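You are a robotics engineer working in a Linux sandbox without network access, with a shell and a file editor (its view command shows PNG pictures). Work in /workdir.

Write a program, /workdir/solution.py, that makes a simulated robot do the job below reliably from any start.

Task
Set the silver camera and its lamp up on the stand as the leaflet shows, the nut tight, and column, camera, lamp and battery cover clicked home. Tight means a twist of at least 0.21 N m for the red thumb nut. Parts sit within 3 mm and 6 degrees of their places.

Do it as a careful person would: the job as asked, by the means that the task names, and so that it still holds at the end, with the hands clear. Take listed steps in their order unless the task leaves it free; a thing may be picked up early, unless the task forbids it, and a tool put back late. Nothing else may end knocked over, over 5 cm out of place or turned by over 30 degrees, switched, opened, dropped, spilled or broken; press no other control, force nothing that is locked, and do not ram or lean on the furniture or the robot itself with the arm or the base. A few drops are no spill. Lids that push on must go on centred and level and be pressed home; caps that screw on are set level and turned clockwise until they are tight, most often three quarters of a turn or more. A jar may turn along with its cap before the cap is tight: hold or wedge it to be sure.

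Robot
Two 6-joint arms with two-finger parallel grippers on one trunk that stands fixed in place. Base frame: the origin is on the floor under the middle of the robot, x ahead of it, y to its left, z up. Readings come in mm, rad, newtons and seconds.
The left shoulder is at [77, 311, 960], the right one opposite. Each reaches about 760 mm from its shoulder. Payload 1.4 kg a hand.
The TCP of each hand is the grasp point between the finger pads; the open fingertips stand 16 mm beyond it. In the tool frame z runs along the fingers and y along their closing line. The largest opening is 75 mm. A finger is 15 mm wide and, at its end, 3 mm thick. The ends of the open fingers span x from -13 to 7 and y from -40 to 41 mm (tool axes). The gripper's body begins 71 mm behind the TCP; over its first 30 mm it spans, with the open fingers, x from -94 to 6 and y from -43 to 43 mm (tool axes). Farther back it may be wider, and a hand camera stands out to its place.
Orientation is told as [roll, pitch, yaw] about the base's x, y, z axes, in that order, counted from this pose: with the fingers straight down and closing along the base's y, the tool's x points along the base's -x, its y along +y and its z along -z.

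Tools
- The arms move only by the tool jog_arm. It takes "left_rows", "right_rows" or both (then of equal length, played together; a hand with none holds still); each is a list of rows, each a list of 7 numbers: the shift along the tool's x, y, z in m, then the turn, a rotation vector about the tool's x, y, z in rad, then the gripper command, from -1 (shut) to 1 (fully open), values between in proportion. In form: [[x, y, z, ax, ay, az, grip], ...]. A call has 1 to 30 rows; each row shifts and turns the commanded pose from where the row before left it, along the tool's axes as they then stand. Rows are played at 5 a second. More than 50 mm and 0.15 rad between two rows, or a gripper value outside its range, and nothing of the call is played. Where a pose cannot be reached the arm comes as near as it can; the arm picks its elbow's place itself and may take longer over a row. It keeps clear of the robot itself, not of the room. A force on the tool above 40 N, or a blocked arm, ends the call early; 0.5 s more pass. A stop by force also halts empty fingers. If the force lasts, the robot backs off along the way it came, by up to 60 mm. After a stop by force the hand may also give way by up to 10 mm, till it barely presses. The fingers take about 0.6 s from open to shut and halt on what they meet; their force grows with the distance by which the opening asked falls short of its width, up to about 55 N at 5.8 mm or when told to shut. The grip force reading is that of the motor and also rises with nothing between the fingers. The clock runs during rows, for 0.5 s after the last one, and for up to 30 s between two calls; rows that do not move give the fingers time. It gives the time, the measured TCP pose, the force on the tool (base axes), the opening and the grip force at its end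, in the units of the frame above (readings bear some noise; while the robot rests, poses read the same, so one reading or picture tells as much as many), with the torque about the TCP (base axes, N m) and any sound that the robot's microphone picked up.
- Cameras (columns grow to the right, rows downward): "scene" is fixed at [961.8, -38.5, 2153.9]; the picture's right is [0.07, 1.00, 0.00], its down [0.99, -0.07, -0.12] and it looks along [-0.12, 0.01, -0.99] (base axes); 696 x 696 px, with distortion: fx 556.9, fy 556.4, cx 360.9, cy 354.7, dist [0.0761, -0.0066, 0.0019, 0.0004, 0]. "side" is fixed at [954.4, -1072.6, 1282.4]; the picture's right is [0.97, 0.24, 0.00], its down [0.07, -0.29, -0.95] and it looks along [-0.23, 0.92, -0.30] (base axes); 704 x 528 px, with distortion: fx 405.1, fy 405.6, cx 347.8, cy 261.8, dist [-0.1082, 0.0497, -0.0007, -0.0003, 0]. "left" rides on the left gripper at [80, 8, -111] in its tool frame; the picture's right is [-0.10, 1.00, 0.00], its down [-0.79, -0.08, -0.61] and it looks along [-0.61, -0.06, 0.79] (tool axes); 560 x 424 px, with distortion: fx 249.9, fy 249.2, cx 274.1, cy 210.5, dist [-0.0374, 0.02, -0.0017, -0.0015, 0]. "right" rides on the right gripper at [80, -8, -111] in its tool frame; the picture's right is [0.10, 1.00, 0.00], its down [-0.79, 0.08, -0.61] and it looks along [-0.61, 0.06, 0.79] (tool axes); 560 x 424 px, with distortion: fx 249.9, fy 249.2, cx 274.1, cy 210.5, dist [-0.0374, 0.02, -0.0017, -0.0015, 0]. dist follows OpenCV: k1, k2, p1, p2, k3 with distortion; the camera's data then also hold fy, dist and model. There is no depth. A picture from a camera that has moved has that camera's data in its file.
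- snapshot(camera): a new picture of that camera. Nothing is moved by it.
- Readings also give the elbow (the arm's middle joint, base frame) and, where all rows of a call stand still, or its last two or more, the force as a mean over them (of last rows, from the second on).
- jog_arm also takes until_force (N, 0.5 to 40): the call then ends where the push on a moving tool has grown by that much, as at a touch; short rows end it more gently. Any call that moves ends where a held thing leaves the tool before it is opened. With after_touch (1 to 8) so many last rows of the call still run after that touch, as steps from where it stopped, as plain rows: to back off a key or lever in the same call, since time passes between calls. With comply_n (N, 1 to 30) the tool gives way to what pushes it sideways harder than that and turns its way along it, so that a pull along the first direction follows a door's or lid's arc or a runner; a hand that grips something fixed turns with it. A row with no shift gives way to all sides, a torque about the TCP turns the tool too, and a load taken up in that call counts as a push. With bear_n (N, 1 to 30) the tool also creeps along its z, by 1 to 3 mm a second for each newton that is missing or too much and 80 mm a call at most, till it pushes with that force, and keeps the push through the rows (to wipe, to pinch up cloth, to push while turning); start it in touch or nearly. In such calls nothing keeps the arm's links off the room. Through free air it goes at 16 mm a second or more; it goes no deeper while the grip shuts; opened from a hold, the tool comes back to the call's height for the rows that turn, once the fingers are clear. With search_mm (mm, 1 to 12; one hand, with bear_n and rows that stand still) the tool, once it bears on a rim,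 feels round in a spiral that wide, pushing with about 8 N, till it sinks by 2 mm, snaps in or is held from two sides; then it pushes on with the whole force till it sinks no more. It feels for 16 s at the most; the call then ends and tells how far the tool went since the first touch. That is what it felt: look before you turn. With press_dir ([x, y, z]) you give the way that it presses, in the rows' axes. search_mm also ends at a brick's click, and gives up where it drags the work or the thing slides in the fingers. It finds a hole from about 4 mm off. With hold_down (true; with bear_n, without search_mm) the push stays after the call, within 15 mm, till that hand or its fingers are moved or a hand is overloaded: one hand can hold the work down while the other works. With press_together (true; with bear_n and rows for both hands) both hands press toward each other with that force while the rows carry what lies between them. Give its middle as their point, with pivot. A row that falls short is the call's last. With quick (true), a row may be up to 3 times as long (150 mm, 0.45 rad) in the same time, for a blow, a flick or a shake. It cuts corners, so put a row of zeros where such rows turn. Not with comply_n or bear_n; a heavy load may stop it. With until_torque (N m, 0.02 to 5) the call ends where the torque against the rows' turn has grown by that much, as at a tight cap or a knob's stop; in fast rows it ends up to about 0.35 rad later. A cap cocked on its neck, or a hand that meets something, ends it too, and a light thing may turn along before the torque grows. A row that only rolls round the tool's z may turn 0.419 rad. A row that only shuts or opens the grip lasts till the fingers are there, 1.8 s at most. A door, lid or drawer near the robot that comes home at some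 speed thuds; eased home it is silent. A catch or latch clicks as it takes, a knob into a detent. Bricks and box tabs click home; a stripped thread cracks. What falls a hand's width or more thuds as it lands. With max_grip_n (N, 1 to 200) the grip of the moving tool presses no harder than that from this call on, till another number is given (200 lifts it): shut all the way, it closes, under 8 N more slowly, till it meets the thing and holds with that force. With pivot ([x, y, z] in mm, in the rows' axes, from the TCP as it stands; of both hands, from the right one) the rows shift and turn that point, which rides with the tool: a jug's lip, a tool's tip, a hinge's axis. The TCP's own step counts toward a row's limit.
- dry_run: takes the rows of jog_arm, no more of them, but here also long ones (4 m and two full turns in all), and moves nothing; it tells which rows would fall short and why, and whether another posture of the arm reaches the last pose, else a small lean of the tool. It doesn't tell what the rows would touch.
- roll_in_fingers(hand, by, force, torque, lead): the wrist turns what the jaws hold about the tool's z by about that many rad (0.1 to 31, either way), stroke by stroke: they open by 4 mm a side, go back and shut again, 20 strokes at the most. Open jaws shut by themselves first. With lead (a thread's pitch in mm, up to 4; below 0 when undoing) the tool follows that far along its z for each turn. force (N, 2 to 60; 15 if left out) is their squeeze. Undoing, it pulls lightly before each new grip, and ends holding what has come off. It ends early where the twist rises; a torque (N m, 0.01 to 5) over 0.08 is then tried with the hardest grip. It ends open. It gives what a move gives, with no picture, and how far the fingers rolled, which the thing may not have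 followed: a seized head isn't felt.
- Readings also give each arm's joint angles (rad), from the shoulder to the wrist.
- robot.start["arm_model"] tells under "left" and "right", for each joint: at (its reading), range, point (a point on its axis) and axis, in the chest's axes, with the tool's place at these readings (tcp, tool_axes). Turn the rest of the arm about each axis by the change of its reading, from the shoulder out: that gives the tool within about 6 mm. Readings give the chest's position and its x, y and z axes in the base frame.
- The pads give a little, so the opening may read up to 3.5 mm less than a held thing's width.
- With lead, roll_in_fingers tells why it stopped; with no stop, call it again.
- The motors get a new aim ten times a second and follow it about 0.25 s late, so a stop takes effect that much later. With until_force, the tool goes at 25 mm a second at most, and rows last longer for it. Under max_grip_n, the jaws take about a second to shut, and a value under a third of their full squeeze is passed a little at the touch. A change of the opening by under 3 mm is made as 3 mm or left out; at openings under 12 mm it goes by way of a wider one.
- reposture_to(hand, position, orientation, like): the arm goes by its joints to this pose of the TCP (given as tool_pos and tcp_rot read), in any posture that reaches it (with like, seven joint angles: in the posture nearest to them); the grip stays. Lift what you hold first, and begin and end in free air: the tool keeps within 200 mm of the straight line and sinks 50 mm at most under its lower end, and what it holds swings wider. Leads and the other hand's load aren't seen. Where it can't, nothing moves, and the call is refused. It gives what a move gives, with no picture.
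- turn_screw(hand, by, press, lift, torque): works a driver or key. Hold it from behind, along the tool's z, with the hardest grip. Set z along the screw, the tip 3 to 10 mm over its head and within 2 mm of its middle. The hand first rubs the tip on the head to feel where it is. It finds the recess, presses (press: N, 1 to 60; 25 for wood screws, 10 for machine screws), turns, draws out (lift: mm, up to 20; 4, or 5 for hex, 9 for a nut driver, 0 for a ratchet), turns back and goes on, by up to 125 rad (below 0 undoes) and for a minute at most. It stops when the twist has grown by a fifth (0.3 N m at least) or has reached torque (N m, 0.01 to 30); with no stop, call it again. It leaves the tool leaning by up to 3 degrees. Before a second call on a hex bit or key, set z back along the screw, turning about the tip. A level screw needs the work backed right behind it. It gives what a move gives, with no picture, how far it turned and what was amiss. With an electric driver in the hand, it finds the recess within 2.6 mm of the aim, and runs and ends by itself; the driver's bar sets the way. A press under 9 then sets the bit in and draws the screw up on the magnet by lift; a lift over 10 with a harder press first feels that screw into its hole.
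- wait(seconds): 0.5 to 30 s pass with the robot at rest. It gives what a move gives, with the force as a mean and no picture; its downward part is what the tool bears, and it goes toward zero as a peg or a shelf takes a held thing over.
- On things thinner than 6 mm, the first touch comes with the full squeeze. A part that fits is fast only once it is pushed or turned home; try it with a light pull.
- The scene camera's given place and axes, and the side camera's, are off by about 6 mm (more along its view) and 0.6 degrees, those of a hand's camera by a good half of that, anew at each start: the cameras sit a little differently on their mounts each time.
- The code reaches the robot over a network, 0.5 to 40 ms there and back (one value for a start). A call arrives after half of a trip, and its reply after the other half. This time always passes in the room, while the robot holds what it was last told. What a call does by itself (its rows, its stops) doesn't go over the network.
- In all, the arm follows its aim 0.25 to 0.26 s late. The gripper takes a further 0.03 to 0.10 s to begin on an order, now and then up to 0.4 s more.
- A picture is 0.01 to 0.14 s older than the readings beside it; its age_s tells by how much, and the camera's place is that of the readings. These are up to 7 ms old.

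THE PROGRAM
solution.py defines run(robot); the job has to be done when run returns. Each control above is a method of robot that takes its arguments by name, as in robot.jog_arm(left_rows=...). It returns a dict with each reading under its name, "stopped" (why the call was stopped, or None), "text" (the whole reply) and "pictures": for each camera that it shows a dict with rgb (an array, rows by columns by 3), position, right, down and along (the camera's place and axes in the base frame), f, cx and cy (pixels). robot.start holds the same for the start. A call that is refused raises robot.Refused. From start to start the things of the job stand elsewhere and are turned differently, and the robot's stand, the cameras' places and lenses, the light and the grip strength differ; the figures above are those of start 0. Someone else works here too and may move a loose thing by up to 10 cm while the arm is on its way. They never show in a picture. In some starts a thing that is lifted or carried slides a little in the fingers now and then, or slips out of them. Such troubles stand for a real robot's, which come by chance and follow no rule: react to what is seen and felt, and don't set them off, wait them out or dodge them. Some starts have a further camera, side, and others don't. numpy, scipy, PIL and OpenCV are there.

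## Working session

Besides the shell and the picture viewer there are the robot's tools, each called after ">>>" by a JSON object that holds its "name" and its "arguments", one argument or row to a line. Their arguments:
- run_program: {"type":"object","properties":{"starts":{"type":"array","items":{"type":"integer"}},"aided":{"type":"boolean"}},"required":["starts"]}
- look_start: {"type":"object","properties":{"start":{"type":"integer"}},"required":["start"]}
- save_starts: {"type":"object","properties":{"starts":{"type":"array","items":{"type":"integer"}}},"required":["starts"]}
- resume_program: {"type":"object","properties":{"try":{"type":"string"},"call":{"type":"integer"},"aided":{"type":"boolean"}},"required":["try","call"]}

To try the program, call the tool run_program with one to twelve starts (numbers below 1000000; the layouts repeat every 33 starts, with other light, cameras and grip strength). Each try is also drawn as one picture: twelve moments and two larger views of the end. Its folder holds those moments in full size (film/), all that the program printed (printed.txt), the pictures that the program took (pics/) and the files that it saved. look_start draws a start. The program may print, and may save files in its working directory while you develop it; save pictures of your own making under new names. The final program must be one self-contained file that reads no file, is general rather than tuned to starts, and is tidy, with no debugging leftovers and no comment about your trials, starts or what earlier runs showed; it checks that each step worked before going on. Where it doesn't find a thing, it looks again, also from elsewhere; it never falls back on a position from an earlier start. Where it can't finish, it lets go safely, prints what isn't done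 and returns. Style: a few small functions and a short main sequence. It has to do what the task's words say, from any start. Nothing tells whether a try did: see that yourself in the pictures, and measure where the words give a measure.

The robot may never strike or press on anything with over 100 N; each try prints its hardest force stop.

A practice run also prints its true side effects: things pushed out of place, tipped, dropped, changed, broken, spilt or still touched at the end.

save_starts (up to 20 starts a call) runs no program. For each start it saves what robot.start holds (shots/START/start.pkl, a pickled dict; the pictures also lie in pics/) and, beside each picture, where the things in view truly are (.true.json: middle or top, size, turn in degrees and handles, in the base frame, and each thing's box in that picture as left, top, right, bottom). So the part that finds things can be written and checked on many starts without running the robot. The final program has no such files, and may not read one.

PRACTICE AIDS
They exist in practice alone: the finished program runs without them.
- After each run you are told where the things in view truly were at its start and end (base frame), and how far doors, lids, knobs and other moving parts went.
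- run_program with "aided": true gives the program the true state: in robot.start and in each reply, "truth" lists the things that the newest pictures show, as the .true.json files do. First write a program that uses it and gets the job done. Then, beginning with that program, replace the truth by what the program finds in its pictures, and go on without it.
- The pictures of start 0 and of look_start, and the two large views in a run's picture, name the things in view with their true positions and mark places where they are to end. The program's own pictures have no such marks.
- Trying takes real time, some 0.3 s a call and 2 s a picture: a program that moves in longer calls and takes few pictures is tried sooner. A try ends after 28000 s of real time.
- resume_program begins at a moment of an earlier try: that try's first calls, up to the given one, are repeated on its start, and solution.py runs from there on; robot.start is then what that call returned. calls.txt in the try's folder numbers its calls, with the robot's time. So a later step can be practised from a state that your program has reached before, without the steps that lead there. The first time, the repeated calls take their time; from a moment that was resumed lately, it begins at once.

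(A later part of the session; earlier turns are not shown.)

```bash
cd /workdir; cat src/d_parts.py src/e_chain.py src/f_belief.py src/g_arm.py
```

```text
# ---------------------------------------------------------------- the parts (origin bottom centre, z up, front -y)

TABLE = 760
FRONT, BACK, UNDER = turn(X, 90), turn(X, -90) @ turn(Z, 180), turn(X, 180)


def foot_shape(s):
    s.prism(rect(180, 110, 29.4), 0, 13, bevel=3.8, bottom=.4)
    s.prism(rect(44, 35.7, 4.6), 13, 45, bottom=.5)
    s.mark(rect(22.6, 16.6), 45)


def column_shape(s):
    s.prism(rect(22, 16), 0, 110.2)
    s.prism(rect(16.1, 11.2), 110.2, 117, bevel=.5)
    s.prism(disc(5.6), 117, 130)


def bracket_shape(s):
    s.prism(rect(200, 36, 6), 0, 9.1, bevel=1.6)
    s.mark(rect(16.6, 11.6), 9.1)
    for x in (-68, 60):
        s.prism(rect(16, 10, 0, x), 9.1, 15.6, top=.5, bottom=.5, sides=.5)
        s.mark(rect(13.2, 7.2, 0, x), 17, shade=1)


def nut_shape(s):
    s.prism(disc(29.8), 0, 17.3)
    s.mark(disc(7.5), 17.3)


def lamp_shape(s):
    s.prism(rect(69.8, 29, 0, 0, .4), 0, 70, bevel=3.9)
    for side in (-1, 1):
        s.mark(disc(16.6, 15 * side), 70)
        s.prism(rect(3.5, 20.5, 0, 34.7 * side, -22.9), 0, 62)
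        for y, thick in ((-24, 4), (-31.5, 3)):
            s.prism(rect(5, thick, 0, 30.5 * side, y), 4.3, 60.5, top=0, bottom=0, sides=.3)
    s.prism(rect(66, 19, 0, 0, -23.6), 0, 4.3, sides=0, top=.3)
    s.mark(rect(16.8, 10.9), 0, UNDER)


def camera_shape(s):
    s.prism(rect(96.5, 31.4), 0, 57.7, bevel=5.8)
    s.mark(rect(62.4, 44, 0, -10.1, 28.8), 15.3, BACK)
    s.prism(disc(43.9, 11.7, 27.3), 15.7, 19.8, FRONT)
    s.prism(disc(32.7, 11.7, 27.3), 19.8, 28.7, FRONT)
    s.mark(rect(17.2, 10.8), 0, UNDER)
    s.mark(rect(15.7, 32.4, 0, -35.7, 23.3), 16.2, FRONT)
    s.prism(disc(10.2, -33), 57.7, 60, top=.5, bottom=.5)


def cover_shape(s):
    s.prism(rect(58.3, 26.2, 3.5), 0, 13.6, bevel=2.5)
    s.mark(rect(51, 19), 0, UNDER)


def battery_shape(s):
    s.prism(disc(13.8), 0, 34.7, top=.4)
    s.prism(disc(13.8), 34.7, 48.3, bottom=0)


def filter_shape(s, top=83):
    s.prism(rect(64, 3), 0, 63.4)
    s.prism(rect(21.1, 3), 63.4, top, bottom=0)


def diffuser_shape(s):
    filter_shape(s, 100)


def holder_shape(s):
    s.prism(rect(190, 140, 8), 0, 22, bevel=1.3, bottom=.5)
    for x in (0, 55):
        s.mark(disc(16.3, x, 45), 22)


def rings(*sizes):
    return np.concatenate([np.c_[disc(diameter), [z] * 20] for diameter, z in sizes])


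def bowl_shape(s):
    s.solid(rings((184, 0), (220, 81)))
    s.mark(disc(216, n=40), 82, shade=0)


def plates_shape(s):
    s.solid(rings((200, 0), (200, 33)))
    s.mark(disc(198, n=40), 34, shade=1)


def dome_shape(s):
    s.solid(rings((300, 0), (300, 90), (260, 140), (160, 170), (40, 204)))
    s.mark(disc(292, n=60), 88, shade=0, weight=1)
    s.mark(disc(45), 184, shade=0, weight=4)
    s.glass = True


def leaflet_shape(s):
    s.prism(rect(420, 306, 0, 0, 153), -2, 0, shift(y=-96) @ turn(X, 60), bottom=0, sides=0)
    s.prism(rect(420, 193), 0, 2, bottom=0, sides=0)
    s.solid(np.r_[box_corners(-130, 130, -85, 96, 0, 0), box_corners(-130, 130, 10, 15, 170, 170)])


def make(build):
    shape = Shape()
    build(shape)
    return shape.done()


SHAPES = {build.__name__[:-6]: make(build) for build in (
    foot_shape, column_shape, bracket_shape, nut_shape, lamp_shape, camera_shape, cover_shape, battery_shape,
    filter_shape, diffuser_shape, holder_shape, bowl_shape, plates_shape, dome_shape, leaflet_shape)}

# For each thing: its colour, the turn after which it looks the same, and how it may lie (tilt, height of its support).
UP = [(np.eye(4), 0)]
FACES = [(turn(X, 90), 0), (turn(X, -90), 0)]
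SIDES = [(turn(Y, 90), 0), (turn(Y, -90), 0)]
LEANING = [(np.eye(4), 14), (turn(X, 30), 0), (turn(X, -30), 0), (turn(X, 15), 2), (turn(X, -15), 2)]
Kind = collections.namedtuple('Kind', 'tone period rests')
KINDS = dict(leaflet=Kind('grey', 360, UP), plates=Kind('grey', 0, UP), bowl=Kind('teal', 0, UP), dome=Kind('wood', 0, UP),
             foot=Kind('dark', 360, UP), holder=Kind('wood', 360, UP), bracket=Kind('grey', 360, UP + LEANING),
             lamp=Kind('dark', 360, UP + FACES), camera=Kind('grey', 360, UP + FACES), cover=Kind('blue', 360, UP + [(UNDER, 0)] + FACES[:1]),
             nut=Kind('red', 0, UP), battery=Kind('green', 360, UP + FACES[:1]),
             column=Kind('any', 360, UP + FACES[:1] + SIDES[:1]), filter=Kind('amber', 360, FACES[:1]), diffuser=Kind('grey', 360, FACES[:1]))
BYSTANDERS = ('leaflet', 'plates', 'bowl', 'dome')
IN_HOLDER = dict(column=shift(-60, 45, 6), filter=shift(-45, -36, 6), diffuser=shift(45, -33.5, 6))
# ---------------------------------------------------------------- kinematics

def spin(axis, angles):
    """Rotation matrices about one axis."""
    K = skew(axis)
    return np.eye(3) + np.sin(angles)[..., None, None] * K + (1 - np.cos(angles))[..., None, None] * (K @ K)


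def wrap(a):
    return (a + np.pi) % (2 * np.pi) - np.pi


def swing(a, b, axis):
    """The angle that turns a into b about the axis."""
    return np.arctan2((np.cross(a, b) * axis).sum(-1), (a * b).sum(-1) - (a * axis).sum(-1) * (b * axis).sum(-1))


class Chain:
    """One arm's six joints: a turn of the base, three pitches in one plane, the wrist's yaw and its roll."""
    USED = [0, 1, 3, 4, 5, 6]

    def __init__(self, start, side):
        model = start['arm_model'][side]
        chest = pose(start['chest position'], Rotation.from_matrix(np.transpose(start['chest axes'])).as_matrix())
        self.rest, self.range, points, axes = (np.array(model[k], float)[self.USED] for k in ('at', 'range', 'point', 'axis'))
        self.points, self.axes = apply(chest, points), unit(axes) @ chest[:3, :3].T
        self.tool = chest @ pose(model['tcp'], Rotation.from_matrix(np.transpose(model['tool_axes'])).as_matrix())
        self.wrist = self.points[4] + self.axes[4] * ((self.points[5] - self.points[4]) @ self.axes[4])

    def links(self, q):
        """How each link has moved from the model's rest, for any number of postures."""
        q = np.asarray(q) - self.rest
        out = np.zeros(q.shape + (4, 4))
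        out[..., 3, 3] = 1
        for j in range(6):
            R = out[..., j, :3, :3] = spin(self.axes[j], q[..., j])
            out[..., j, :3, 3] = self.points[j] - R @ self.points[j]
            if j:
                out[..., j, :, :] = out[..., j - 1, :, :] @ out[..., j, :, :]
        return out

    def forward(self, q):
        return self.links(q)[..., 5, :, :] @ self.tool

    def joints(self, q):
        """A point on each joint's axis, and the axis."""
        links = self.links(q)
        return ((links[..., :3, :3] @ self.points[..., None])[..., 0] + links[..., :3, 3],
                (links[..., :3, :3] @ self.axes[..., None])[..., 0])

    def jacobian(self, q):
        """The tool's twist, in its own axes, for a turn of each joint."""
        (points, axes), T = self.joints(q), self.forward(q)
        return np.c_[np.cross(axes, T[:3, 3] - points) @ T[:3, :3], axes @ T[:3, :3]].T

    def solve(self, T):
        """The postures that give the tool poses T, and how many radians they keep from any limit."""
        (p0, p1, p2, p3, _, _), (a0, pitch, _, _, a4, a5) = self.points, self.axes
        motion = T @ inv(self.tool)
        wrist = motion[..., :3, :3] @ self.wrist + motion[..., :3, 3] - p0
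        base = swing(np.cross(pitch, Z), wrist, a0)
        back = spin(a0, -base)
        R, wrist = back @ motion[..., :3, :3], (back @ wrist[..., None])[..., 0] + p0
        roll_axis = R @ a5
        yaw_axis = unit(np.cross(pitch, roll_axis)) * np.sign(np.cross(pitch, a5) @ a4)
        total = swing(a4, yaw_axis, pitch)
        pitched = spin(pitch, total)
        R = np.swapaxes(pitched, -1, -2) @ R
        yaw = swing(a5, R @ a5, a4)
        roll = swing(pitch, spin(a4, -yaw) @ R @ pitch, a5)
        reach = wrist - pitched @ (self.wrist - p3) - p1
        upper, fore = np.linalg.norm(p2 - p1), np.linalg.norm(p3 - p2)
        cosine = ((reach ** 2).sum(-1) - upper ** 2 - fore ** 2) / (2 * upper * fore)
        bend, bend_at_rest = np.arccos(np.clip(cosine, -1, 1)), swing(p2 - p1, p3 - p2, pitch)
        elbow = np.sign(bend_at_rest) * bend - bend_at_rest
        shoulder = swing(p2 - p1 + spin(pitch, elbow) @ (p3 - p2), reach, pitch)
        q = self.rest + np.stack([base, shoulder, elbow, total - shoulder - elbow, yaw, roll], -1)
        q = wrap(q - self.range.mean(1)) + self.range.mean(1)
        slack = np.minimum(q - self.range[:, 0], self.range[:, 1] - q).min(-1)
        return q, np.minimum(slack, .5 * (bend - .25) - (cosine - 1).clip(min=0))

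    def weight(self, q):
        """Roughly the torque (N m) of the arm's own weight on each joint."""
        points, axes = self.joints(q)
        hand = apply(self.forward(q), [-44, 0, -100])
        places = np.array([(points[1] + points[2]) / 2, points[2], (points[2] + points[3]) / 2, points[3], points[4], hand])
        carried = (np.array([1, 1, 2, 2, 3, 5]) >= np.arange(6)[:, None]) * [.6, .9, .5, .45, .45, .75]
        return (np.cross(places - points[:, None], -Z * .00981) @ axes[..., None] * carried[..., None]).sum((1, 2))
# ---------------------------------------------------------------- what is believed of every pose (a Kalman filter)

class Belief:
    """The joint uncertainty of all frames; each frame owns a slot of the state and takes its corrections."""
    SIZE = 200

    def __init__(self):
        self.P, self.frames, self.used = np.zeros((self.SIZE, self.SIZE)), [], 0

    def allot(self, frame, cov):
        slot = slice(self.used, self.used + len(cov))
        self.P[slot, slot], self.used = cov, slot.stop
        self.frames.append(frame)
        return slot

    def relative(self, a, b):
        """The pose of b seen from a (None is the room), its dependence on the state, and its covariance."""
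        T, H = b.place(), b.jacobian()
        if a:
            T = inv(a.place()) @ T
            H = H - adjoint(inv(T)) @ a.jacobian()
        return T, H, H @ self.P @ H.T

    def measure(self, a, b, T, info, pull=np.zeros(6), floor=np.zeros((6, 6))):
        """Take in that b, seen from a, is at T, as surely as info says but never surer than floor."""
        damp = np.linalg.inv(np.eye(6) + info @ floor)
        info, pull, step = damp @ info, damp @ pull, np.zeros(self.SIZE)
        for _ in range(2):
            now, H, cov = self.relative(a, b)
            gain = self.P @ H.T @ np.linalg.inv(np.eye(6) + info @ cov)
            change = gain @ (pull + info @ (H @ step - twist_of(inv(T) @ now))) - step
            for frame in self.frames:
                frame.correct(change[frame.slot])
            step += change
        self.P = self.P - gain @ info @ H @ self.P
        self.P = (self.P + self.P.T) / 2


class Frame:
    """A pose that rides on a parent frame, or stands in the room."""

    def __init__(self, belief, parent, T, cov):
        self.belief, self.parent, self.T = belief, parent, T
        self.slot = belief.allot(self, cov)

    def place(self):
        return self.parent.place() @ self.T if self.parent else self.T

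    def jacobian(self):
        J = adjoint(inv(self.T)) @ self.parent.jacobian() if self.parent else np.zeros((6, Belief.SIZE))
        J[:, self.slot] += np.eye(6)
        return J

    def correct(self, step):
        self.T = self.T @ expand(step)

    def loosen(self, cov):
        self.belief.P[self.slot, self.slot] += cov

    def reset(self, parent, T, cov):
        self.parent, self.T = parent, T
        self.belief.P[self.slot, :] = self.belief.P[:, self.slot] = 0
        self.loosen(cov)

    def attach(self, parent):
        """Ride on another frame from now on, staying in place."""
        self.T, H, _ = self.belief.relative(parent, self)
        change = np.eye(Belief.SIZE)
        change[self.slot] = H
        self.belief.P, self.parent = change @ self.belief.P @ change.T, parent

    def rides_on(self, frame):
        return self is frame or bool(self.parent) and self.parent.rides_on(frame)
# ---------------------------------------------------------------- the arms

STIFFNESS = np.array([80, 80, 80, 10, 10, 10.])
LAG = np.array([.0075, .022, .018, .017, .013, .013])
JUMP = np.array([.0015, .004, .0015, .003, .003, .002])
POSE_WEIGHT = np.array([.0035, .0035, .0035, 1, 1, 1])
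WOBBLE = np.array([.1, .08, .1, .15, .15, .2]) * DEG
WEIGHT = dict(column=1.5, bracket=1, nut=.1, lamp=1, camera=2, cover=.1, battery=.2, filter=.1, diffuser=.1)
FINGERS_DOWN = turn(Y, 180)


class Arm(Frame):
    """A hand's true tool frame. Its state holds, for each joint, the reading's offset, sag, play and wobble."""

    def __init__(self, robot, trunk, side):
        self.robot, self.side, self.chain, belief = robot, side, Chain(robot.start, side), trunk.belief
        base = adjoint(pose(-self.chain.points[0]))
        base = Frame(belief, trunk, np.eye(4), np.linalg.inv(base) @ spread(2, 2, 2, .4, .4, .4) @ np.linalg.inv(base).T)
        sigma = np.array([[2] * 6, [.03, .04, .1, .2, .2, .2], [.06] * 6, WOBBLE / DEG]) * DEG
        super().__init__(belief, base, None, np.diag(sigma.ravel() ** 2))
        self.errors = np.array([[0] * 6, [.05, .05, .1, .35, .35, .35], [.16, .1, .1, .15, .07, .07], [0] * 6]) * DEG
        self.camera = Frame(belief, self, MOUNT[side], MOUNT_SPREAD)
        self.q = self.aim = self.chain.rest
        self.grip, self.held, self.width, self.links = 1, None, 0, link_clouds(self.chain)
        self.parked = self.adrift = self.clicked = False
        self.read(robot.start)

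    def told(self, reply):
        return pose(reply[self.side + '_tool_pos'], Rotation.from_euler('xyz', reply[self.side + '_tcp_rot']).as_matrix()) @ FINGERS_DOWN

    def read(self, reply):
        self.opening, self.squeeze = reply[self.side + '_gripper_width'], reply[self.side + '_finger_force']
        self.wrench = np.r_[reply[self.side + '_wrist_force'], reply[self.side + '_wrist_torque']]
        self.clicked |= any(sound in str(reply.get('heard')) for sound in ('snap', 'click'))
        q = np.array(reply[self.side + '_joint angles'])[Chain.USED]
        J = self.chain.jacobian(q) * POSE_WEIGHT[:, None]
        self.moved(q + np.linalg.solve(J.T @ J + np.eye(6), J.T @ (POSE_WEIGHT * twist_of(inv(self.chain.forward(q)) @ self.told(reply)))))

    def moved(self, q):
        """Take in a new posture; the wobble is forgotten as the joints turn."""
        fade = np.exp(-abs(q - self.q) / .1 - abs(q - self.q).max() / .4)
        wobble = np.arange(self.slot.stop - 6, self.slot.stop)
        self.belief.P[wobble] *= fade[:, None]
        self.belief.P[:, wobble] *= fade
        self.belief.P[wobble, wobble] += (1 - fade ** 2) * WOBBLE ** 2
        self.errors[3] *= fade
        self.q = q
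        weight = self.chain.weight(q)
        load = weight - STIFFNESS * (self.aim - q)
        self.causes = np.array([np.ones(6), load, np.tanh(load / STIFFNESS / .007), np.ones(6)])
        self.lag = LAG + [0, .0021 * (weight[1] - 7), 0, .004 * (abs(weight[3]) - 1), 0, 0]
        self.correct(np.zeros(24))

    def correct(self, step):
        self.errors += step.reshape(4, 6)
        self.angles = self.q + (self.errors * self.causes).sum(0)
        self.T = self.chain.forward(self.angles)
        self.J = np.hstack(self.chain.jacobian(self.angles) * self.causes[:, None])

    def jacobian(self):
        J = adjoint(inv(self.T)) @ self.parent.jacobian()
        J[:, self.slot] += self.J
        return J

    def solve(self, T):
        """The readings at which the tool would truly be at T, and their distance from the limits."""
        q, slack = self.chain.solve(inv(self.parent.place()) @ T)
        q = q - (self.angles - self.q)
        return q, np.minimum(slack, np.minimum(q - self.chain.range[:, 0], self.chain.range[:, 1] - q).min(-1))

    def pose_at(self, q):
        return self.parent.place() @ self.chain.forward(q + self.angles - self.q)

    def rows(self, aims):
        poses = self.chain.forward(np.vstack([self.aim, aims]))
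        return [[*map(float, twist_of(inv(a) @ b) * [.001, .001, .001, 1, 1, 1]), float(self.grip)] for a, b in zip(poses, poses[1:])]

    def command(self, aims, hold=1, **options):
        """Play joint aims as rows, splitting those that are too long."""
        fine, last = [], self.aim
        for aim in np.clip(aims, *(self.chain.range + [.004, -.004]).T):
            step = twist_of(inv(self.chain.forward(last)) @ self.chain.forward(aim))
            count = int(max(np.linalg.norm(step[:3]) / 44, np.linalg.norm(step[3:]) / .13)) + 1
            fine += list(np.linspace(last, aim, count + 1)[1:])
            last = aim
        fine += [last] * hold
        for i in range(0, len(fine), 30):
            reply = self.robot.jog_arm(**{self.side + '_rows': self.rows(fine[i:i + 30])}, **options)
            self.aim = fine[i:i + 30][-1]
            self.read(reply)
            self.other.read(reply)
            if reply['stopped'] or 'reach' in reply['text']:
                log('STOP', reply['stopped'], [l for l in reply['text'].split('\n') if 'reach' in l])
                self.aim, self.adrift = self.q, True
                break
        return reply

    def effort(self, force, at=np.eye(4)):
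        """How far the aims must lead to push with this force (N, room axes) at the frame `at` of the tool."""
        J = adjoint(inv(at)) @ self.chain.jacobian(self.angles)
        return J[:3].T @ (self.place() @ at)[:3, :3].T @ force / 1000 / STIFFNESS

    def neutral(self):
        """The lead that just carries the load."""
        lead = np.array([0, -.003, 0, 0, 0, 0])
        if self.held:
            lead += self.effort(Z * WEIGHT[self.held.name], inv(self.place()) @ self.held.place() @ pose(self.held.shape.middle))
        return lead

    def follow(self, postures, push=np.zeros(3), **options):
        """Go through postures, each aim leading by what the joint's friction will hold back."""
        aims, last, neutral = [], self.q, self.neutral() + self.effort(push)
        lead = np.clip(self.aim - self.q - neutral, -self.lag, self.lag)
        for q in postures:
            lead = np.clip(lead + 8 * (q - last), -self.lag, self.lag)
            aims.append(q + lead + neutral)
            last = q
        return self.command(aims, **options)

    def aim_for(self, goal, at, force):
        """The aim that leads the frame `at` toward a near goal, pushing with the force as well."""
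        q = self.solve(goal @ inv(at))[0]
        return q + self.lag * np.tanh((q - self.q) / .002) + self.neutral() + self.effort(np.array(force, float), at)

    def bear(self, goal, at, force, rows=3):
        return self.command(np.linspace(self.aim, self.aim_for(goal, at, force), rows + 1)[1:])

    def line(self, T, step=25, **options):
        start = self.place()
        way = twist_of(inv(start) @ T)
        count = int(max(np.linalg.norm(way[:3]), 220 * np.linalg.norm(way[3:])) / step) + 1
        return self.follow(self.solve(np.array([blend(start, T, s) for s in np.linspace(0, 1, count + 1)[1:]]))[0], **options)

    def set_grip(self, opening, **options):
        self.grip = np.clip(opening / 37.5 - 1, -1, 1)
        return self.command([self.aim], hold=3, **options)

    def close_gently(self, width):
        """Narrow the fingers, a few millimetres a row, until they just touch a thing of this width."""
        grips = np.arange(width - .5, self.opening - 2, 3.5)[::-1] / 37.5 - 1
        if len(grips) and width > 12:
            self.grip = grips[-1]
            self.read(self.robot.jog_arm(**{self.side + '_rows': [[0] * 6 + [float(grip)] for grip in grips]}))

    def doubt(self, degrees):
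        """Allow that the joints stand so much farther from their readings than was believed."""
        self.loosen(np.diag([0] * 18 + [(degrees * DEG) ** 2] * 6))

    def settle(self, goal, at=np.eye(4), tolerance=(1, 1, 1.5, 1.5, 1.5, 1), tries=6):
        """Bring the frame `at` of the tool onto the goal, using the stickiest joints least."""
        scale = 1 / (np.array(tolerance) * [1, 1, 1, DEG, DEG, DEG])
        leads = {way: self.neutral() + way * self.lag for way in (1, -1)}
        for k in range(tries + 1):
            error = twist_of(inv(self.place() @ at) @ goal) * scale
            if abs(error).max() < 1 or k == tries:
                log('     settled', k, error / scale / [1, 1, 1, DEG, DEG, DEG])
                return abs(error).max() < 1
            J = adjoint(inv(at)) @ self.chain.jacobian(self.angles) * scale[:, None]
            options = []
            for moving in list(itertools.product((0, 1), repeat=6))[1:]:
                used = J * moving
                step = np.linalg.solve(used.T @ used + np.eye(6) * 300, used.T @ error)
                options.append((((error - used @ step) ** 2).sum() + ((used * JUMP) ** 2).sum(), step))
            step, before = min(options, key=lambda option: option[0])[1], self.q
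            lead = np.where(step > 0, leads[1], np.where(step < 0, leads[-1], (leads[1] + leads[-1]) / 2))
            self.command(np.linspace(self.q + lead, self.q + step + lead, 3)[1:], hold=0)
            for way in (1, -1):
                stuck = abs(self.q - before) < .0015
                leads[way] += (way * step > 0) * np.where(stuck, step + way * .002, .8 * (before + step - self.q))

    def resync(self):
        told = self.chain.forward(self.q)
        reply = self.robot.reposture_to(hand=self.side, position=list(map(float, told[:3, 3])), orientation=list(map(float, Rotation.from_matrix((told @ FINGERS_DOWN)[:3, :3]).as_euler('xyz'))))
        self.aim, self.adrift = self.q, False
        self.read(reply)
```

```bash
cd /workdir; cat src/h_find.py src/i_world.py src/j_space.py
```

```text
# ---------------------------------------------------------------- finding things on the table

class View:
    """A picture, the camera's place when it was taken, and the hands that were then in the way (room frame)."""

    def __init__(self, picture, place, hands):
        self.picture, self.eye, self.T, self.hands = picture, place[:3, 3], inv(place), hands

    def pixels(self, points):
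        return self.picture.project(apply(self.T, points))

    def near(self, area, reach):
        return np.clip(np.repeat(self.eye[:2], 2) + [-reach, reach] * 2, np.repeat(area[::2], 2), np.repeat(area[1::2], 2))

    def shows(self, points, others, border=3):
        seen = self.picture.inside(self.pixels(points), border)
        for shape, T, margin in self.hands + others:
            seen[seen] = ~shape.hides(apply(inv(T), self.eye), apply(inv(T), points[seen]), margin)
        return seen

    def locate(self, shape, T, cov, others):
        return locate(self.picture, shape, self.T @ T, cov, [(s, self.T @ place, margin) for s, place, margin in self.hands + others])


def core(shape):
    """Points inside a shape's main solid."""
    corners = shape.solids[0][1]
    ends = corners[np.linspace(0, len(corners) - 1, 16).astype(int)] - corners.mean(0)
    return corners.mean(0) + np.r_[ends * .85, ends[::2] * .45]


def carry(poses, points):
    return (poses[:, :3].reshape(-1, 4) @ np.c_[points, np.ones(len(points))].T.astype(poses.dtype)).reshape(-1, 3, len(points)).transpose(0, 2, 1)


def colour_match(picture, shape, tone, poses):
    share = picture.pick(picture.tone(tone), picture.project(carry(poses, core(shape)))).mean(1)
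    return np.minimum(share + .35, 1)


def edge_match(picture, shape, poses, blur, count):
    """The mean edge evidence on the faces turned to the camera, for many poses at once."""
    marks = np.cumsum(np.linalg.norm(shape.b - shape.a, axis=1) * shape.weight)
    along = np.interp((np.arange(count) + .5) / count * marks[-1], np.r_[0, marks], np.arange(len(marks) + 1))
    i = along.astype(int)
    points = shape.a[i] + (along - i)[:, None] * (shape.b - shape.a)[i]
    eyes = -np.einsum('hji,hj->hi', poses[:, :3, :3], poses[:, :3, 3])
    f1, f2 = (eyes @ n[i].T - (n[i] * points).sum(1) for n in (shape.n1, shape.n2))
    pixels = picture.project(carry(poses, points))
    tangent = picture.project(carry(poses, points + unit(shape.b - shape.a)[i])) - pixels
    weight = np.where(shape.smooth[i] > 0, f1 * f2 < 0, np.maximum(f1, f2) > 0) * np.hypot(tangent[..., 0], tangent[..., 1])
    return (picture.edges_at(pixels, tangent, shape.shade[i], blur) * weight).sum(1) / (weight.sum(1) + 1e-6)


def lying(name, shape, T, length, degrees):
    """The covariance of a thing that lies on the table; only a bracket may lean on something."""
    tilt = (5, 7, 3) if name == 'bracket' else (.3, .4, .4)
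    middle = adjoint(inv(T) @ pose(apply(T, shape.middle), T[:3, :3] if name == 'bracket' else None))
    return middle @ spread(length, length, *tilt, degrees) @ middle.T


def resting(shape, tilt):
    """The pose of a tilted shape that touches the table, its middle above the origin."""
    T = tilt @ pose(-core(shape).mean(0))
    return shift(z=TABLE - apply(T, shape.corners)[:, 2].min()) @ T


def overlaps(name, shape, T, others):
    """Whether a thing would be inside or on top of another; only the bracket may lie on top."""
    points = apply(T, core(shape))
    if name != 'bracket':
        points = np.r_[points, points * [1, 1, 0] + Z * (TABLE + 6)]
    return any((other.gap(apply(inv(place), points)) < -2.5).sum() > 3 for other, place, _ in others)


def guesses(view, name, shape, area, others, count=18):
    """Poses on the table, within the area (x0, x1, y0, y1), at which colour and edges suggest the thing."""
    kind, picture, found = KINDS[name], view.picture, []
    distance = np.linalg.norm(view.eye - np.r_[np.clip(view.eye[:2], area[::2], area[1::2]), TABLE])
    pixel = distance / picture.K[0, 0]
    blur = np.clip(round(shape.radius / pixel / 14), 1, 6)
    step = 1.4 * blur * pixel
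    places = np.mgrid[area[0]:area[1] + 1:step, area[2]:area[3] + 1:step, :1].reshape(3, -1).T
    span = int(3.5 * shape.radius / pixel)
    likeness = np.minimum(cv2.blur(picture.tone(kind.tone), (3 * blur, 3 * blur)), cv2.blur(picture.tone('wood'), (span, span)))
    for tilt, height in kind.rests:
        rest = shift(z=height) @ resting(shape, tilt)
        middles = places + apply(rest, core(shape).mean(0))
        likely = picture.pick(likeness, view.pixels(middles)) > .2
        likely[likely] = view.shows(middles[likely], others)
        round_one = not kind.period or name == 'battery' and tilt[2, 2] > .9
        for yaw in [0] if round_one else np.arange(0, kind.period, min(step / shape.radius / DEG, 12)):
            poses = np.tile(turn(Z, yaw) @ rest, (likely.sum(), 1, 1))
            poses[:, :3, 3] += places[likely]
            found.append(poses.astype(np.float32))
    poses = np.concatenate(found)
    seen = view.T.astype(np.float32) @ poses
    colour = np.concatenate([colour_match(picture, shape, kind.tone, some) for some in np.array_split(seen, len(seen) // 20000 + 1)])
    order = np.flatnonzero(colour > .5)
    for samples, keep in ((72, 8000), (240, 2000)):
        edges = [edge_match(picture, shape, seen[some], blur, samples) for some in np.array_split(order, len(order) // 4000 + 1)]
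        order = order[np.argsort(-np.concatenate(edges) * colour[order])[:keep]]
    best, corners = [], carry(poses[order], core(shape)[:16:3])
    while len(order) and len(best) < count:
        T = pose(poses[order[0], :3, 3], Rotation.from_matrix(poses[order[0], :3, :3]).as_matrix())
        crowd = sum(np.linalg.norm(apply(T, shape.middle) - apply(other, shape.middle)) < shape.radius / 2 for other in best)
        if crowd < 7 and not overlaps(name, shape, T, others):
            best.append(T)
        apart = np.linalg.norm(corners - corners[0], axis=2).max(1) > 2.5 * step
        order, corners = order[apart], corners[apart]
    return [(T, lying(name, shape, T, .6 * step, .6 * step / shape.radius / DEG)) for T in best]


def find(view, name, shape, area, others):
    """Scores and poses for the thing in one view, the best first."""
    found = []
    for T, cov in guesses(view, name, shape, area, others):
        fit = view.locate(shape, T, cov, others)
        if fit and fit.amount:
            whole = Outline(view.picture, shape, fit.T).weight.sum()
            colour = colour_match(view.picture, shape, KINDS[name].tone, fit.T[None])[0]
            found.append((fit.merit * min(fit.amount / whole + .3, 1) * colour, inv(view.T) @ fit.T))
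    return sorted(found, key=lambda item: -item[0])


def find_all(view, wanted, area, others):
    """Find several things, given as shapes by part; where two claim one place, the better match gets it."""
    found, offers, others = {}, {}, list(others)
    while len(found) < len(wanted):
        for part in wanted.keys() - found.keys() - offers.keys():
            offers[part] = (find(view, part.name, wanted[part], area, others) + [(0, None)])[0]
        part = max(offers, key=lambda part: offers[part][0])
        if offers[part][0] < .13:
            break
        found[part] = offers.pop(part)
        others.append((wanted[part], found[part][1], 1))
        offers = {p: (score, T) for p, (score, T) in offers.items()
                  if T is None or not overlaps(p.name, wanted[p], T, others[-1:]) and view.shows(apply(T, core(wanted[p])), others[-1:]).mean() > .8}
    return found
# ---------------------------------------------------------------- the bench as the robot knows it

ON_TABLE = spread(1, 1, .1, .05, .05, 1)
FIT_FLOOR = spread(.12, .12, .12, .1, .1, .1)
MISSING, ROUGH, SURE = range(3)


class Part(Frame):
    def __init__(self, belief, name):
        super().__init__(belief, None, np.eye(4), np.zeros((6, 6)))
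        self.name, self.shape, self.known, self.seat = name, SHAPES[name], MISSING, None

    def centre(self):
        return apply(self.place(), self.shape.middle)

    def root(self):
        return self.parent.root() if isinstance(self.parent, Part) else self

    def lay(self, T, known):
        """Put the part on the table. The foot looks the same both ways round; its front is taken to face the robot."""
        if self.name == 'foot' and T[0, 1] < 0:
            T = T @ turn(Z, 180)
        self.reset(None, T, lying(self.name, self.shape, T, 3, 2))
        self.known = known


class Bench:
    def __init__(self, robot):
        self.robot, self.belief, self.scenery, self.spots = robot, Belief(), [], []
        trunk = Frame(self.belief, None, np.eye(4), spread(8, 8, .1, .01, .01, .6))
        self.arms = self.left, self.right = [Arm(robot, trunk, side) for side in ('left', 'right')]
        self.left.other, self.right.other = self.right, self.left
        self.kit = {key: Part(self.belief, key.rstrip('2')) for key in (
            'foot holder bracket lamp camera cover nut battery battery2 column filter diffuser').split()}
        self.foot = self.kit['foot']
        self.scene = Frame(self.belief, None, Picture(robot.start['pictures']['scene']).told, spread(6, 6, 6, .3, .3, .5))
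        for name, T in IN_HOLDER.items():
            self.kit[name].reset(self.kit['holder'], T, spread(1, 1, .3, 2.5, 2.5, 1))
            self.kit[name].known = SURE
        for arm in self.arms:
            self.fit_mount(arm, Picture(robot.start['pictures'][arm.side]))

    def known(self, least):
        return [p for p in self.kit.values() if min(p.known, p.root().known) >= least]

    @property
    def parts(self):
        return self.known(ROUGH)

    def whole(self, part):
        """The shape of a part with all that rides on it."""
        shape = Shape()
        for p in sorted(self.kit.values(), key=lambda p: p is not part):
            if p.rides_on(part):
                shape.add(p.shape, inv(part.place()) @ p.place())
        return shape.done()

    def around(self, *but):
        """What may hide something, but for these parts and what rides on them."""
        return [(shape, T, 1) for shape, T in self.scenery] + [
            (p.shape, p.place(), 1) for p in self.parts if not any(p.rides_on(b) for b in but)]

    def fit_mount(self, arm, picture):
        """Find how the hand camera sits, from the outline of the fingers."""
        fingers = Shape()
        for shape, T in gripper(np.eye(4), arm.opening)[:2]:
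            fingers.add(shape, T)
        fingers.done().solids = []
        prior, _, cov = self.belief.relative(arm.camera, arm)
        fit = locate(picture, fingers, prior, cov)
        if fit and fit.quality > .2:
            self.belief.measure(arm.camera, arm, fit.T, fit.info, fit.pull, FIT_FLOOR)

    def hands(self, own=None):
        """The hands and arms as things that hide others; a camera knows its own hand best."""
        pieces = [(shape, T, 1.5 if arm is own else 6) for arm in self.arms for shape, T in gripper(arm.place(), arm.opening)]
        return pieces + [(shape, T, 0) for arm in self.arms if arm is not own for shape, T in body(arm)[3:]]

    def occluders(self, camera, but):
        things = [(p.shape, p.place(), -.1 if p.parent in but or any(b.parent is p for b in but) else 1) for p in self.parts if p not in but]
        view = inv(camera.place())
        return [(shape, view @ T, margin) for shape, T, margin in self.hands(camera.parent) + things + self.around(*self.parts)]

    def snapshot(self, name):
        return Picture(self.robot.snapshot(camera=name)['pictures'][name])

    def fit_part(self, picture, camera, part):
        prior, _, cov = self.belief.relative(camera, part)
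        fit = locate(picture, part.shape, prior, cov + 2 * FIT_FLOOR, self.occluders(camera, [part]))
        good = bool(fit) and fit.quality > .28 and fit.amount > 15 and fit.surprise < 6
        if fit and fit.amount and (not good or fit.surprise > 2 or part.parent): log('   fit', part.name, good, 'q %.2f n %d s %.1f' % (fit.quality, fit.amount, fit.surprise), twist_of(inv(prior) @ fit.T) / [1, 1, 1, DEG, DEG, DEG])
        if good:
            self.belief.measure(camera, part, fit.T, fit.info, fit.pull, FIT_FLOOR)
        return good

    def extents(self, picture, camera, parts):
        """How much of each part's outline a picture should show, the largest first."""
        sizes = {p: Outline(picture, p.shape, inv(camera.place()) @ p.place(), self.occluders(camera, [p])).weight.sum() for p in parts}
        return {p: sizes[p] for p in sorted(parts, key=sizes.get, reverse=True) if sizes[p] > 15}

    def fit_group(self, picture, camera, least=ROUGH):
        """Find the camera's rough place from all standing parts at once."""
        sizes = self.extents(picture, camera, [p for p in self.known(least) if not p.root().parent])
        if sum(sizes.values()) < 80:
            return False
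        anchor, group = next(iter(sizes)), Shape()
        for p in sizes:
            group.add(p.shape, inv(anchor.place()) @ p.place())
        prior, _, cov = self.belief.relative(camera, anchor)
        fit = locate(picture, group.done(), prior, cov, self.occluders(camera, list(sizes)))
        if fit: log('   group', anchor.name, 'q %.2f n %d s %.1f' % (fit.quality, fit.amount, fit.surprise), twist_of(inv(prior) @ fit.T) / [1, 1, 1, DEG, DEG, DEG])
        if not fit or fit.quality < .2:
            return False
        self.belief.measure(camera, anchor, fit.T, fit.info, fit.pull, spread(1.5, 1.5, 1.5, .5, .5, .5))
        return True

    def look(self, arm, group=False):
        """Take a picture and fit the parts in it. It returns the view, and doubts what should show but does not."""
        picture = self.snapshot(arm.side)
        placed = group and self.fit_group(picture, arm.camera)
        sizes = self.extents(picture, arm.camera, self.known(SURE))
        seen = [p for p in sizes if self.fit_part(picture, arm.camera, p)]
        for root in {p.root() for p in sizes} - {p.root() for p in seen}:
            if not root.parent and sum(size for p, size in sizes.items() if p.root() is root) > 70:
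                log('   DOUBT', root.name)
                root.known = ROUGH
        debug_picture(self, picture, arm.camera)
        view = View(picture, arm.camera.place(), self.hands(arm))
        view.seen, view.placed = seen, placed or bool(seen)
        return view
# ---------------------------------------------------------------- clearances and free paths

def surface(solids, spacing):
    """Points spread over the faces of convex solids."""
    points = []
    for _, corners in solids:
        for triangle in corners[ConvexHull(corners).simplices]:
            n = int(np.linalg.norm(triangle - np.roll(triangle, 1, 0), axis=1).max() / spacing * 1.5) + 1
            points.append(np.array([(i, j, n - i - j) for i in range(n + 1) for j in range(n + 1 - i)]) / n @ triangle)
    points = np.concatenate([corners for _, corners in solids] + points)
    return points[np.unique((points / spacing).round(), axis=0, return_index=True)[1]]


class Cloud:
    """Balls that move together."""

    def __init__(self, points, sizes):
        self.points = np.array(points, float)
        self.sizes = sizes + np.zeros(len(self.points))
        self.middle = (self.points.min(0) + self.points.max(0)) / 2
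        self.radius = (np.linalg.norm(self.points - self.middle, axis=1) + self.sizes).max()

    def gap(self, points):
        return (cdist(points, self.points) - self.sizes).min(1)

    def hides(self, eye, points, grow):
        rays = points - eye
        along = np.clip(rays @ (self.points - eye).T / (rays * rays).sum(1)[:, None], 0, 1)
        return (((eye + along[..., None] * rays[:, None] - self.points) ** 2).sum(2) < (self.sizes + grow) ** 2).any(1)


def finger_clouds(side):
    tip, root = surface(FINGERS[side].solids[:2], 3.5), surface(FINGERS[side].solids[2:5], 8)
    return [Cloud(tip, 0), Cloud(root, np.clip(-.1 * (root[:, 2] + 15), 0, 4))]


def camera_cloud(mount):
    box = apply(mount, [0, 0, -14])
    return Cloud(np.linspace(box, [-10, 0, -135], 7), [27] + [13] * 6)


def link_clouds(chain):
    p = chain.points
    return {1: Cloud(np.linspace(p[1], p[2], 8), 52), 2: Cloud(np.linspace(p[2], p[3], 8), np.linspace(66, 48, 8)),
            3: Cloud([p[3], chain.wrist, p[4], p[4] + 22 * unit(p[4] - chain.wrist)], [48, 42, 44, 40])}


FINGER_CLOUDS = {side: finger_clouds(side) for side in FINGERS}
PALM_CLOUD = Cloud(surface(PALM.solids, 14), 5)
CAMERA_CLOUDS = {side: camera_cloud(mount) for side, mount in MOUNT.items()}
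PART_CLOUDS = {name: Cloud(surface(shape.solids, 5), 0) for name, shape in SHAPES.items() if name not in BYSTANDERS}


def block(*limits):
    shape = Shape()
    shape.solid(box_corners(*limits))
    return shape.done(), np.eye(4)


FURNITURE = [block(100, 2000, -1500, 1500, 0, TABLE - 1.5), block(-200, 135, -400, 400, 850, 925), block(-200, 70, -70, 70, 0, 1600)]


def hand_clouds(side, T, opening):
    """The clouds of a hand at the tool poses T, each with its poses."""
    clouds = [(PALM_CLOUD, T), (CAMERA_CLOUDS[side], T)]
    for finger, pieces in FINGER_CLOUDS.items():
        moved = T.copy()
        moved[:, :3, 3] += T[:, :3, 1] * finger * np.reshape(opening, (-1, 1)) / 2
        clouds += [(cloud, moved) for cloud in pieces]
    return clouds


def hand_obstacles(side, T, opening):
    return gripper(T, opening) + [(CAMERA_CLOUDS[side], T)]


def arm_clouds(arm, q, opening):
    links = arm.parent.place() @ arm.chain.links(q + arm.angles - arm.q)
    return hand_clouds(arm.side, links[:, 5] @ arm.chain.tool, opening) + [(c, links[:, j]) for j, c in arm.links.items() if j > 1]


def arm_obstacles(arm, q, opening):
    links = arm.parent.place() @ arm.chain.links(q + arm.angles - arm.q)
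    return hand_obstacles(arm.side, links[5] @ arm.chain.tool, opening) + [(c, links[j]) for j, c in arm.links.items()]


def body(arm):
    return arm_obstacles(arm, arm.q, arm.opening)


def carrying(arm, q):
    """The clouds of an arm and of what it holds."""
    return arm_clouds(arm, q, arm.opening) + ([(PART_CLOUDS[arm.held.name], arm.pose_at(q) @ arm.held.T)] if arm.held else [])


def clearance(clouds, obstacles, most=30., least=-1.):
    """For each pose of the clouds, the gap to the nearest obstacle; it is exact only between least and most."""
    gaps = np.full(len(clouds[0][1]), float(most))
    middles = np.concatenate([T[:, :3, :3] @ cloud.middle + T[:, :3, 3] for cloud, T in clouds])
    for obstacle, place in obstacles if len(gaps) else ():
        back = inv(place)
        for (cloud, T), rough in zip(clouds, obstacle.gap(apply(back, middles)).reshape(len(clouds), -1)):
            near = np.flatnonzero((rough - cloud.radius < gaps) & (gaps > least))
            for some in np.split(near, range(200, len(near), 200)) if len(near) else ():
                M = back @ T[some]
                points = cloud.points @ M[:, :3, :3].transpose(0, 2, 1) + M[:, None, :3, 3]
                gaps[some] = np.minimum(gaps[some], (obstacle.gap(points.reshape(-1, 3)).reshape(len(some), -1) - cloud.sizes).min(1))
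    return gaps


JOINT_REACH = np.array([500, 500, 420, 250, 200, 110])
RANDOM = np.random.default_rng(0)


def travel(a, b):
    """About how far (mm) the hand goes between two postures."""
    return np.linalg.norm((a - b) * JOINT_REACH, axis=-1)


def plan_path(arm, goal, obstacles, margin):
    """Postures that lead to the goal with a margin to spare: straight if that is free, else by two random trees."""
    def room(q):
        return clearance(carrying(arm, q), obstacles, margin + 1)

    def advance(a, b):
        """How far the straight way from a to b is free, and whether that is all of it."""
        q = np.linspace(a, b, int(travel(a, b) / 12) + 2)
        needed = np.minimum(ends[0] + margin / 130 * travel(q, arm.q), ends[1] + margin / 130 * travel(q, goal)).clip(max=margin)
        for i in range(1, len(q), 12):
            blocked = room(q[i:i + 12]) < needed[i:i + 12]
            if blocked.any():
                return q[max(i + blocked.argmax() - 2, 0)], False
        return b, True

    def grow(tree, target):
        branch = tree[travel(np.array([branch[-1] for branch in tree]), target).argmin()]
        end, arrived = advance(branch[-1], target)
        tree.append(branch + [end])
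        return arrived

    ends = np.minimum(room(np.array([arm.q, goal])) - 3, margin / 2)
    trees = [[arm.q]], [[goal]]
    met = grow(trees[0], goal) and grow(trees[1], goal)
    for k in range(300):
        if met:
            break
        target = arm.q + np.clip(RANDOM.uniform(-.4, 1.4), 0, 1) * (goal - arm.q)
        target += (RANDOM.normal(size=6) * [.3, .3, .3, .5, .4, .5] + [0, -.3, 0, 0, 0, 0]) * RANDOM.uniform(.3, .8 + k / 150)
        if arm.solve(arm.pose_at(target))[1] > .08:
            grow(trees[k % 2], target)
            met = grow(trees[1 - k % 2], trees[k % 2][-1][-1])
    if not met:
        return None
    corners = trees[0][-1] + trees[1][-1][-2::-1]
    for _ in range(2 if len(corners) > 3 else 1):
        corners = [a + s * (b - a) for a, b in zip(corners, corners[1:]) for s in (0, .5)] + [goal]
        short = [0]
        while short[-1] < len(corners) - 1:
            short.append(next((j for j in range(len(corners) - 1, short[-1] + 1, -1) if advance(corners[short[-1]], corners[j])[1]), short[-1] + 1))
        corners = [corners[j] for j in short]
    return [np.linspace(a, b, int(travel(a, b) / 12) + 2)[1:] for a, b in zip(corners, corners[1:])]
```

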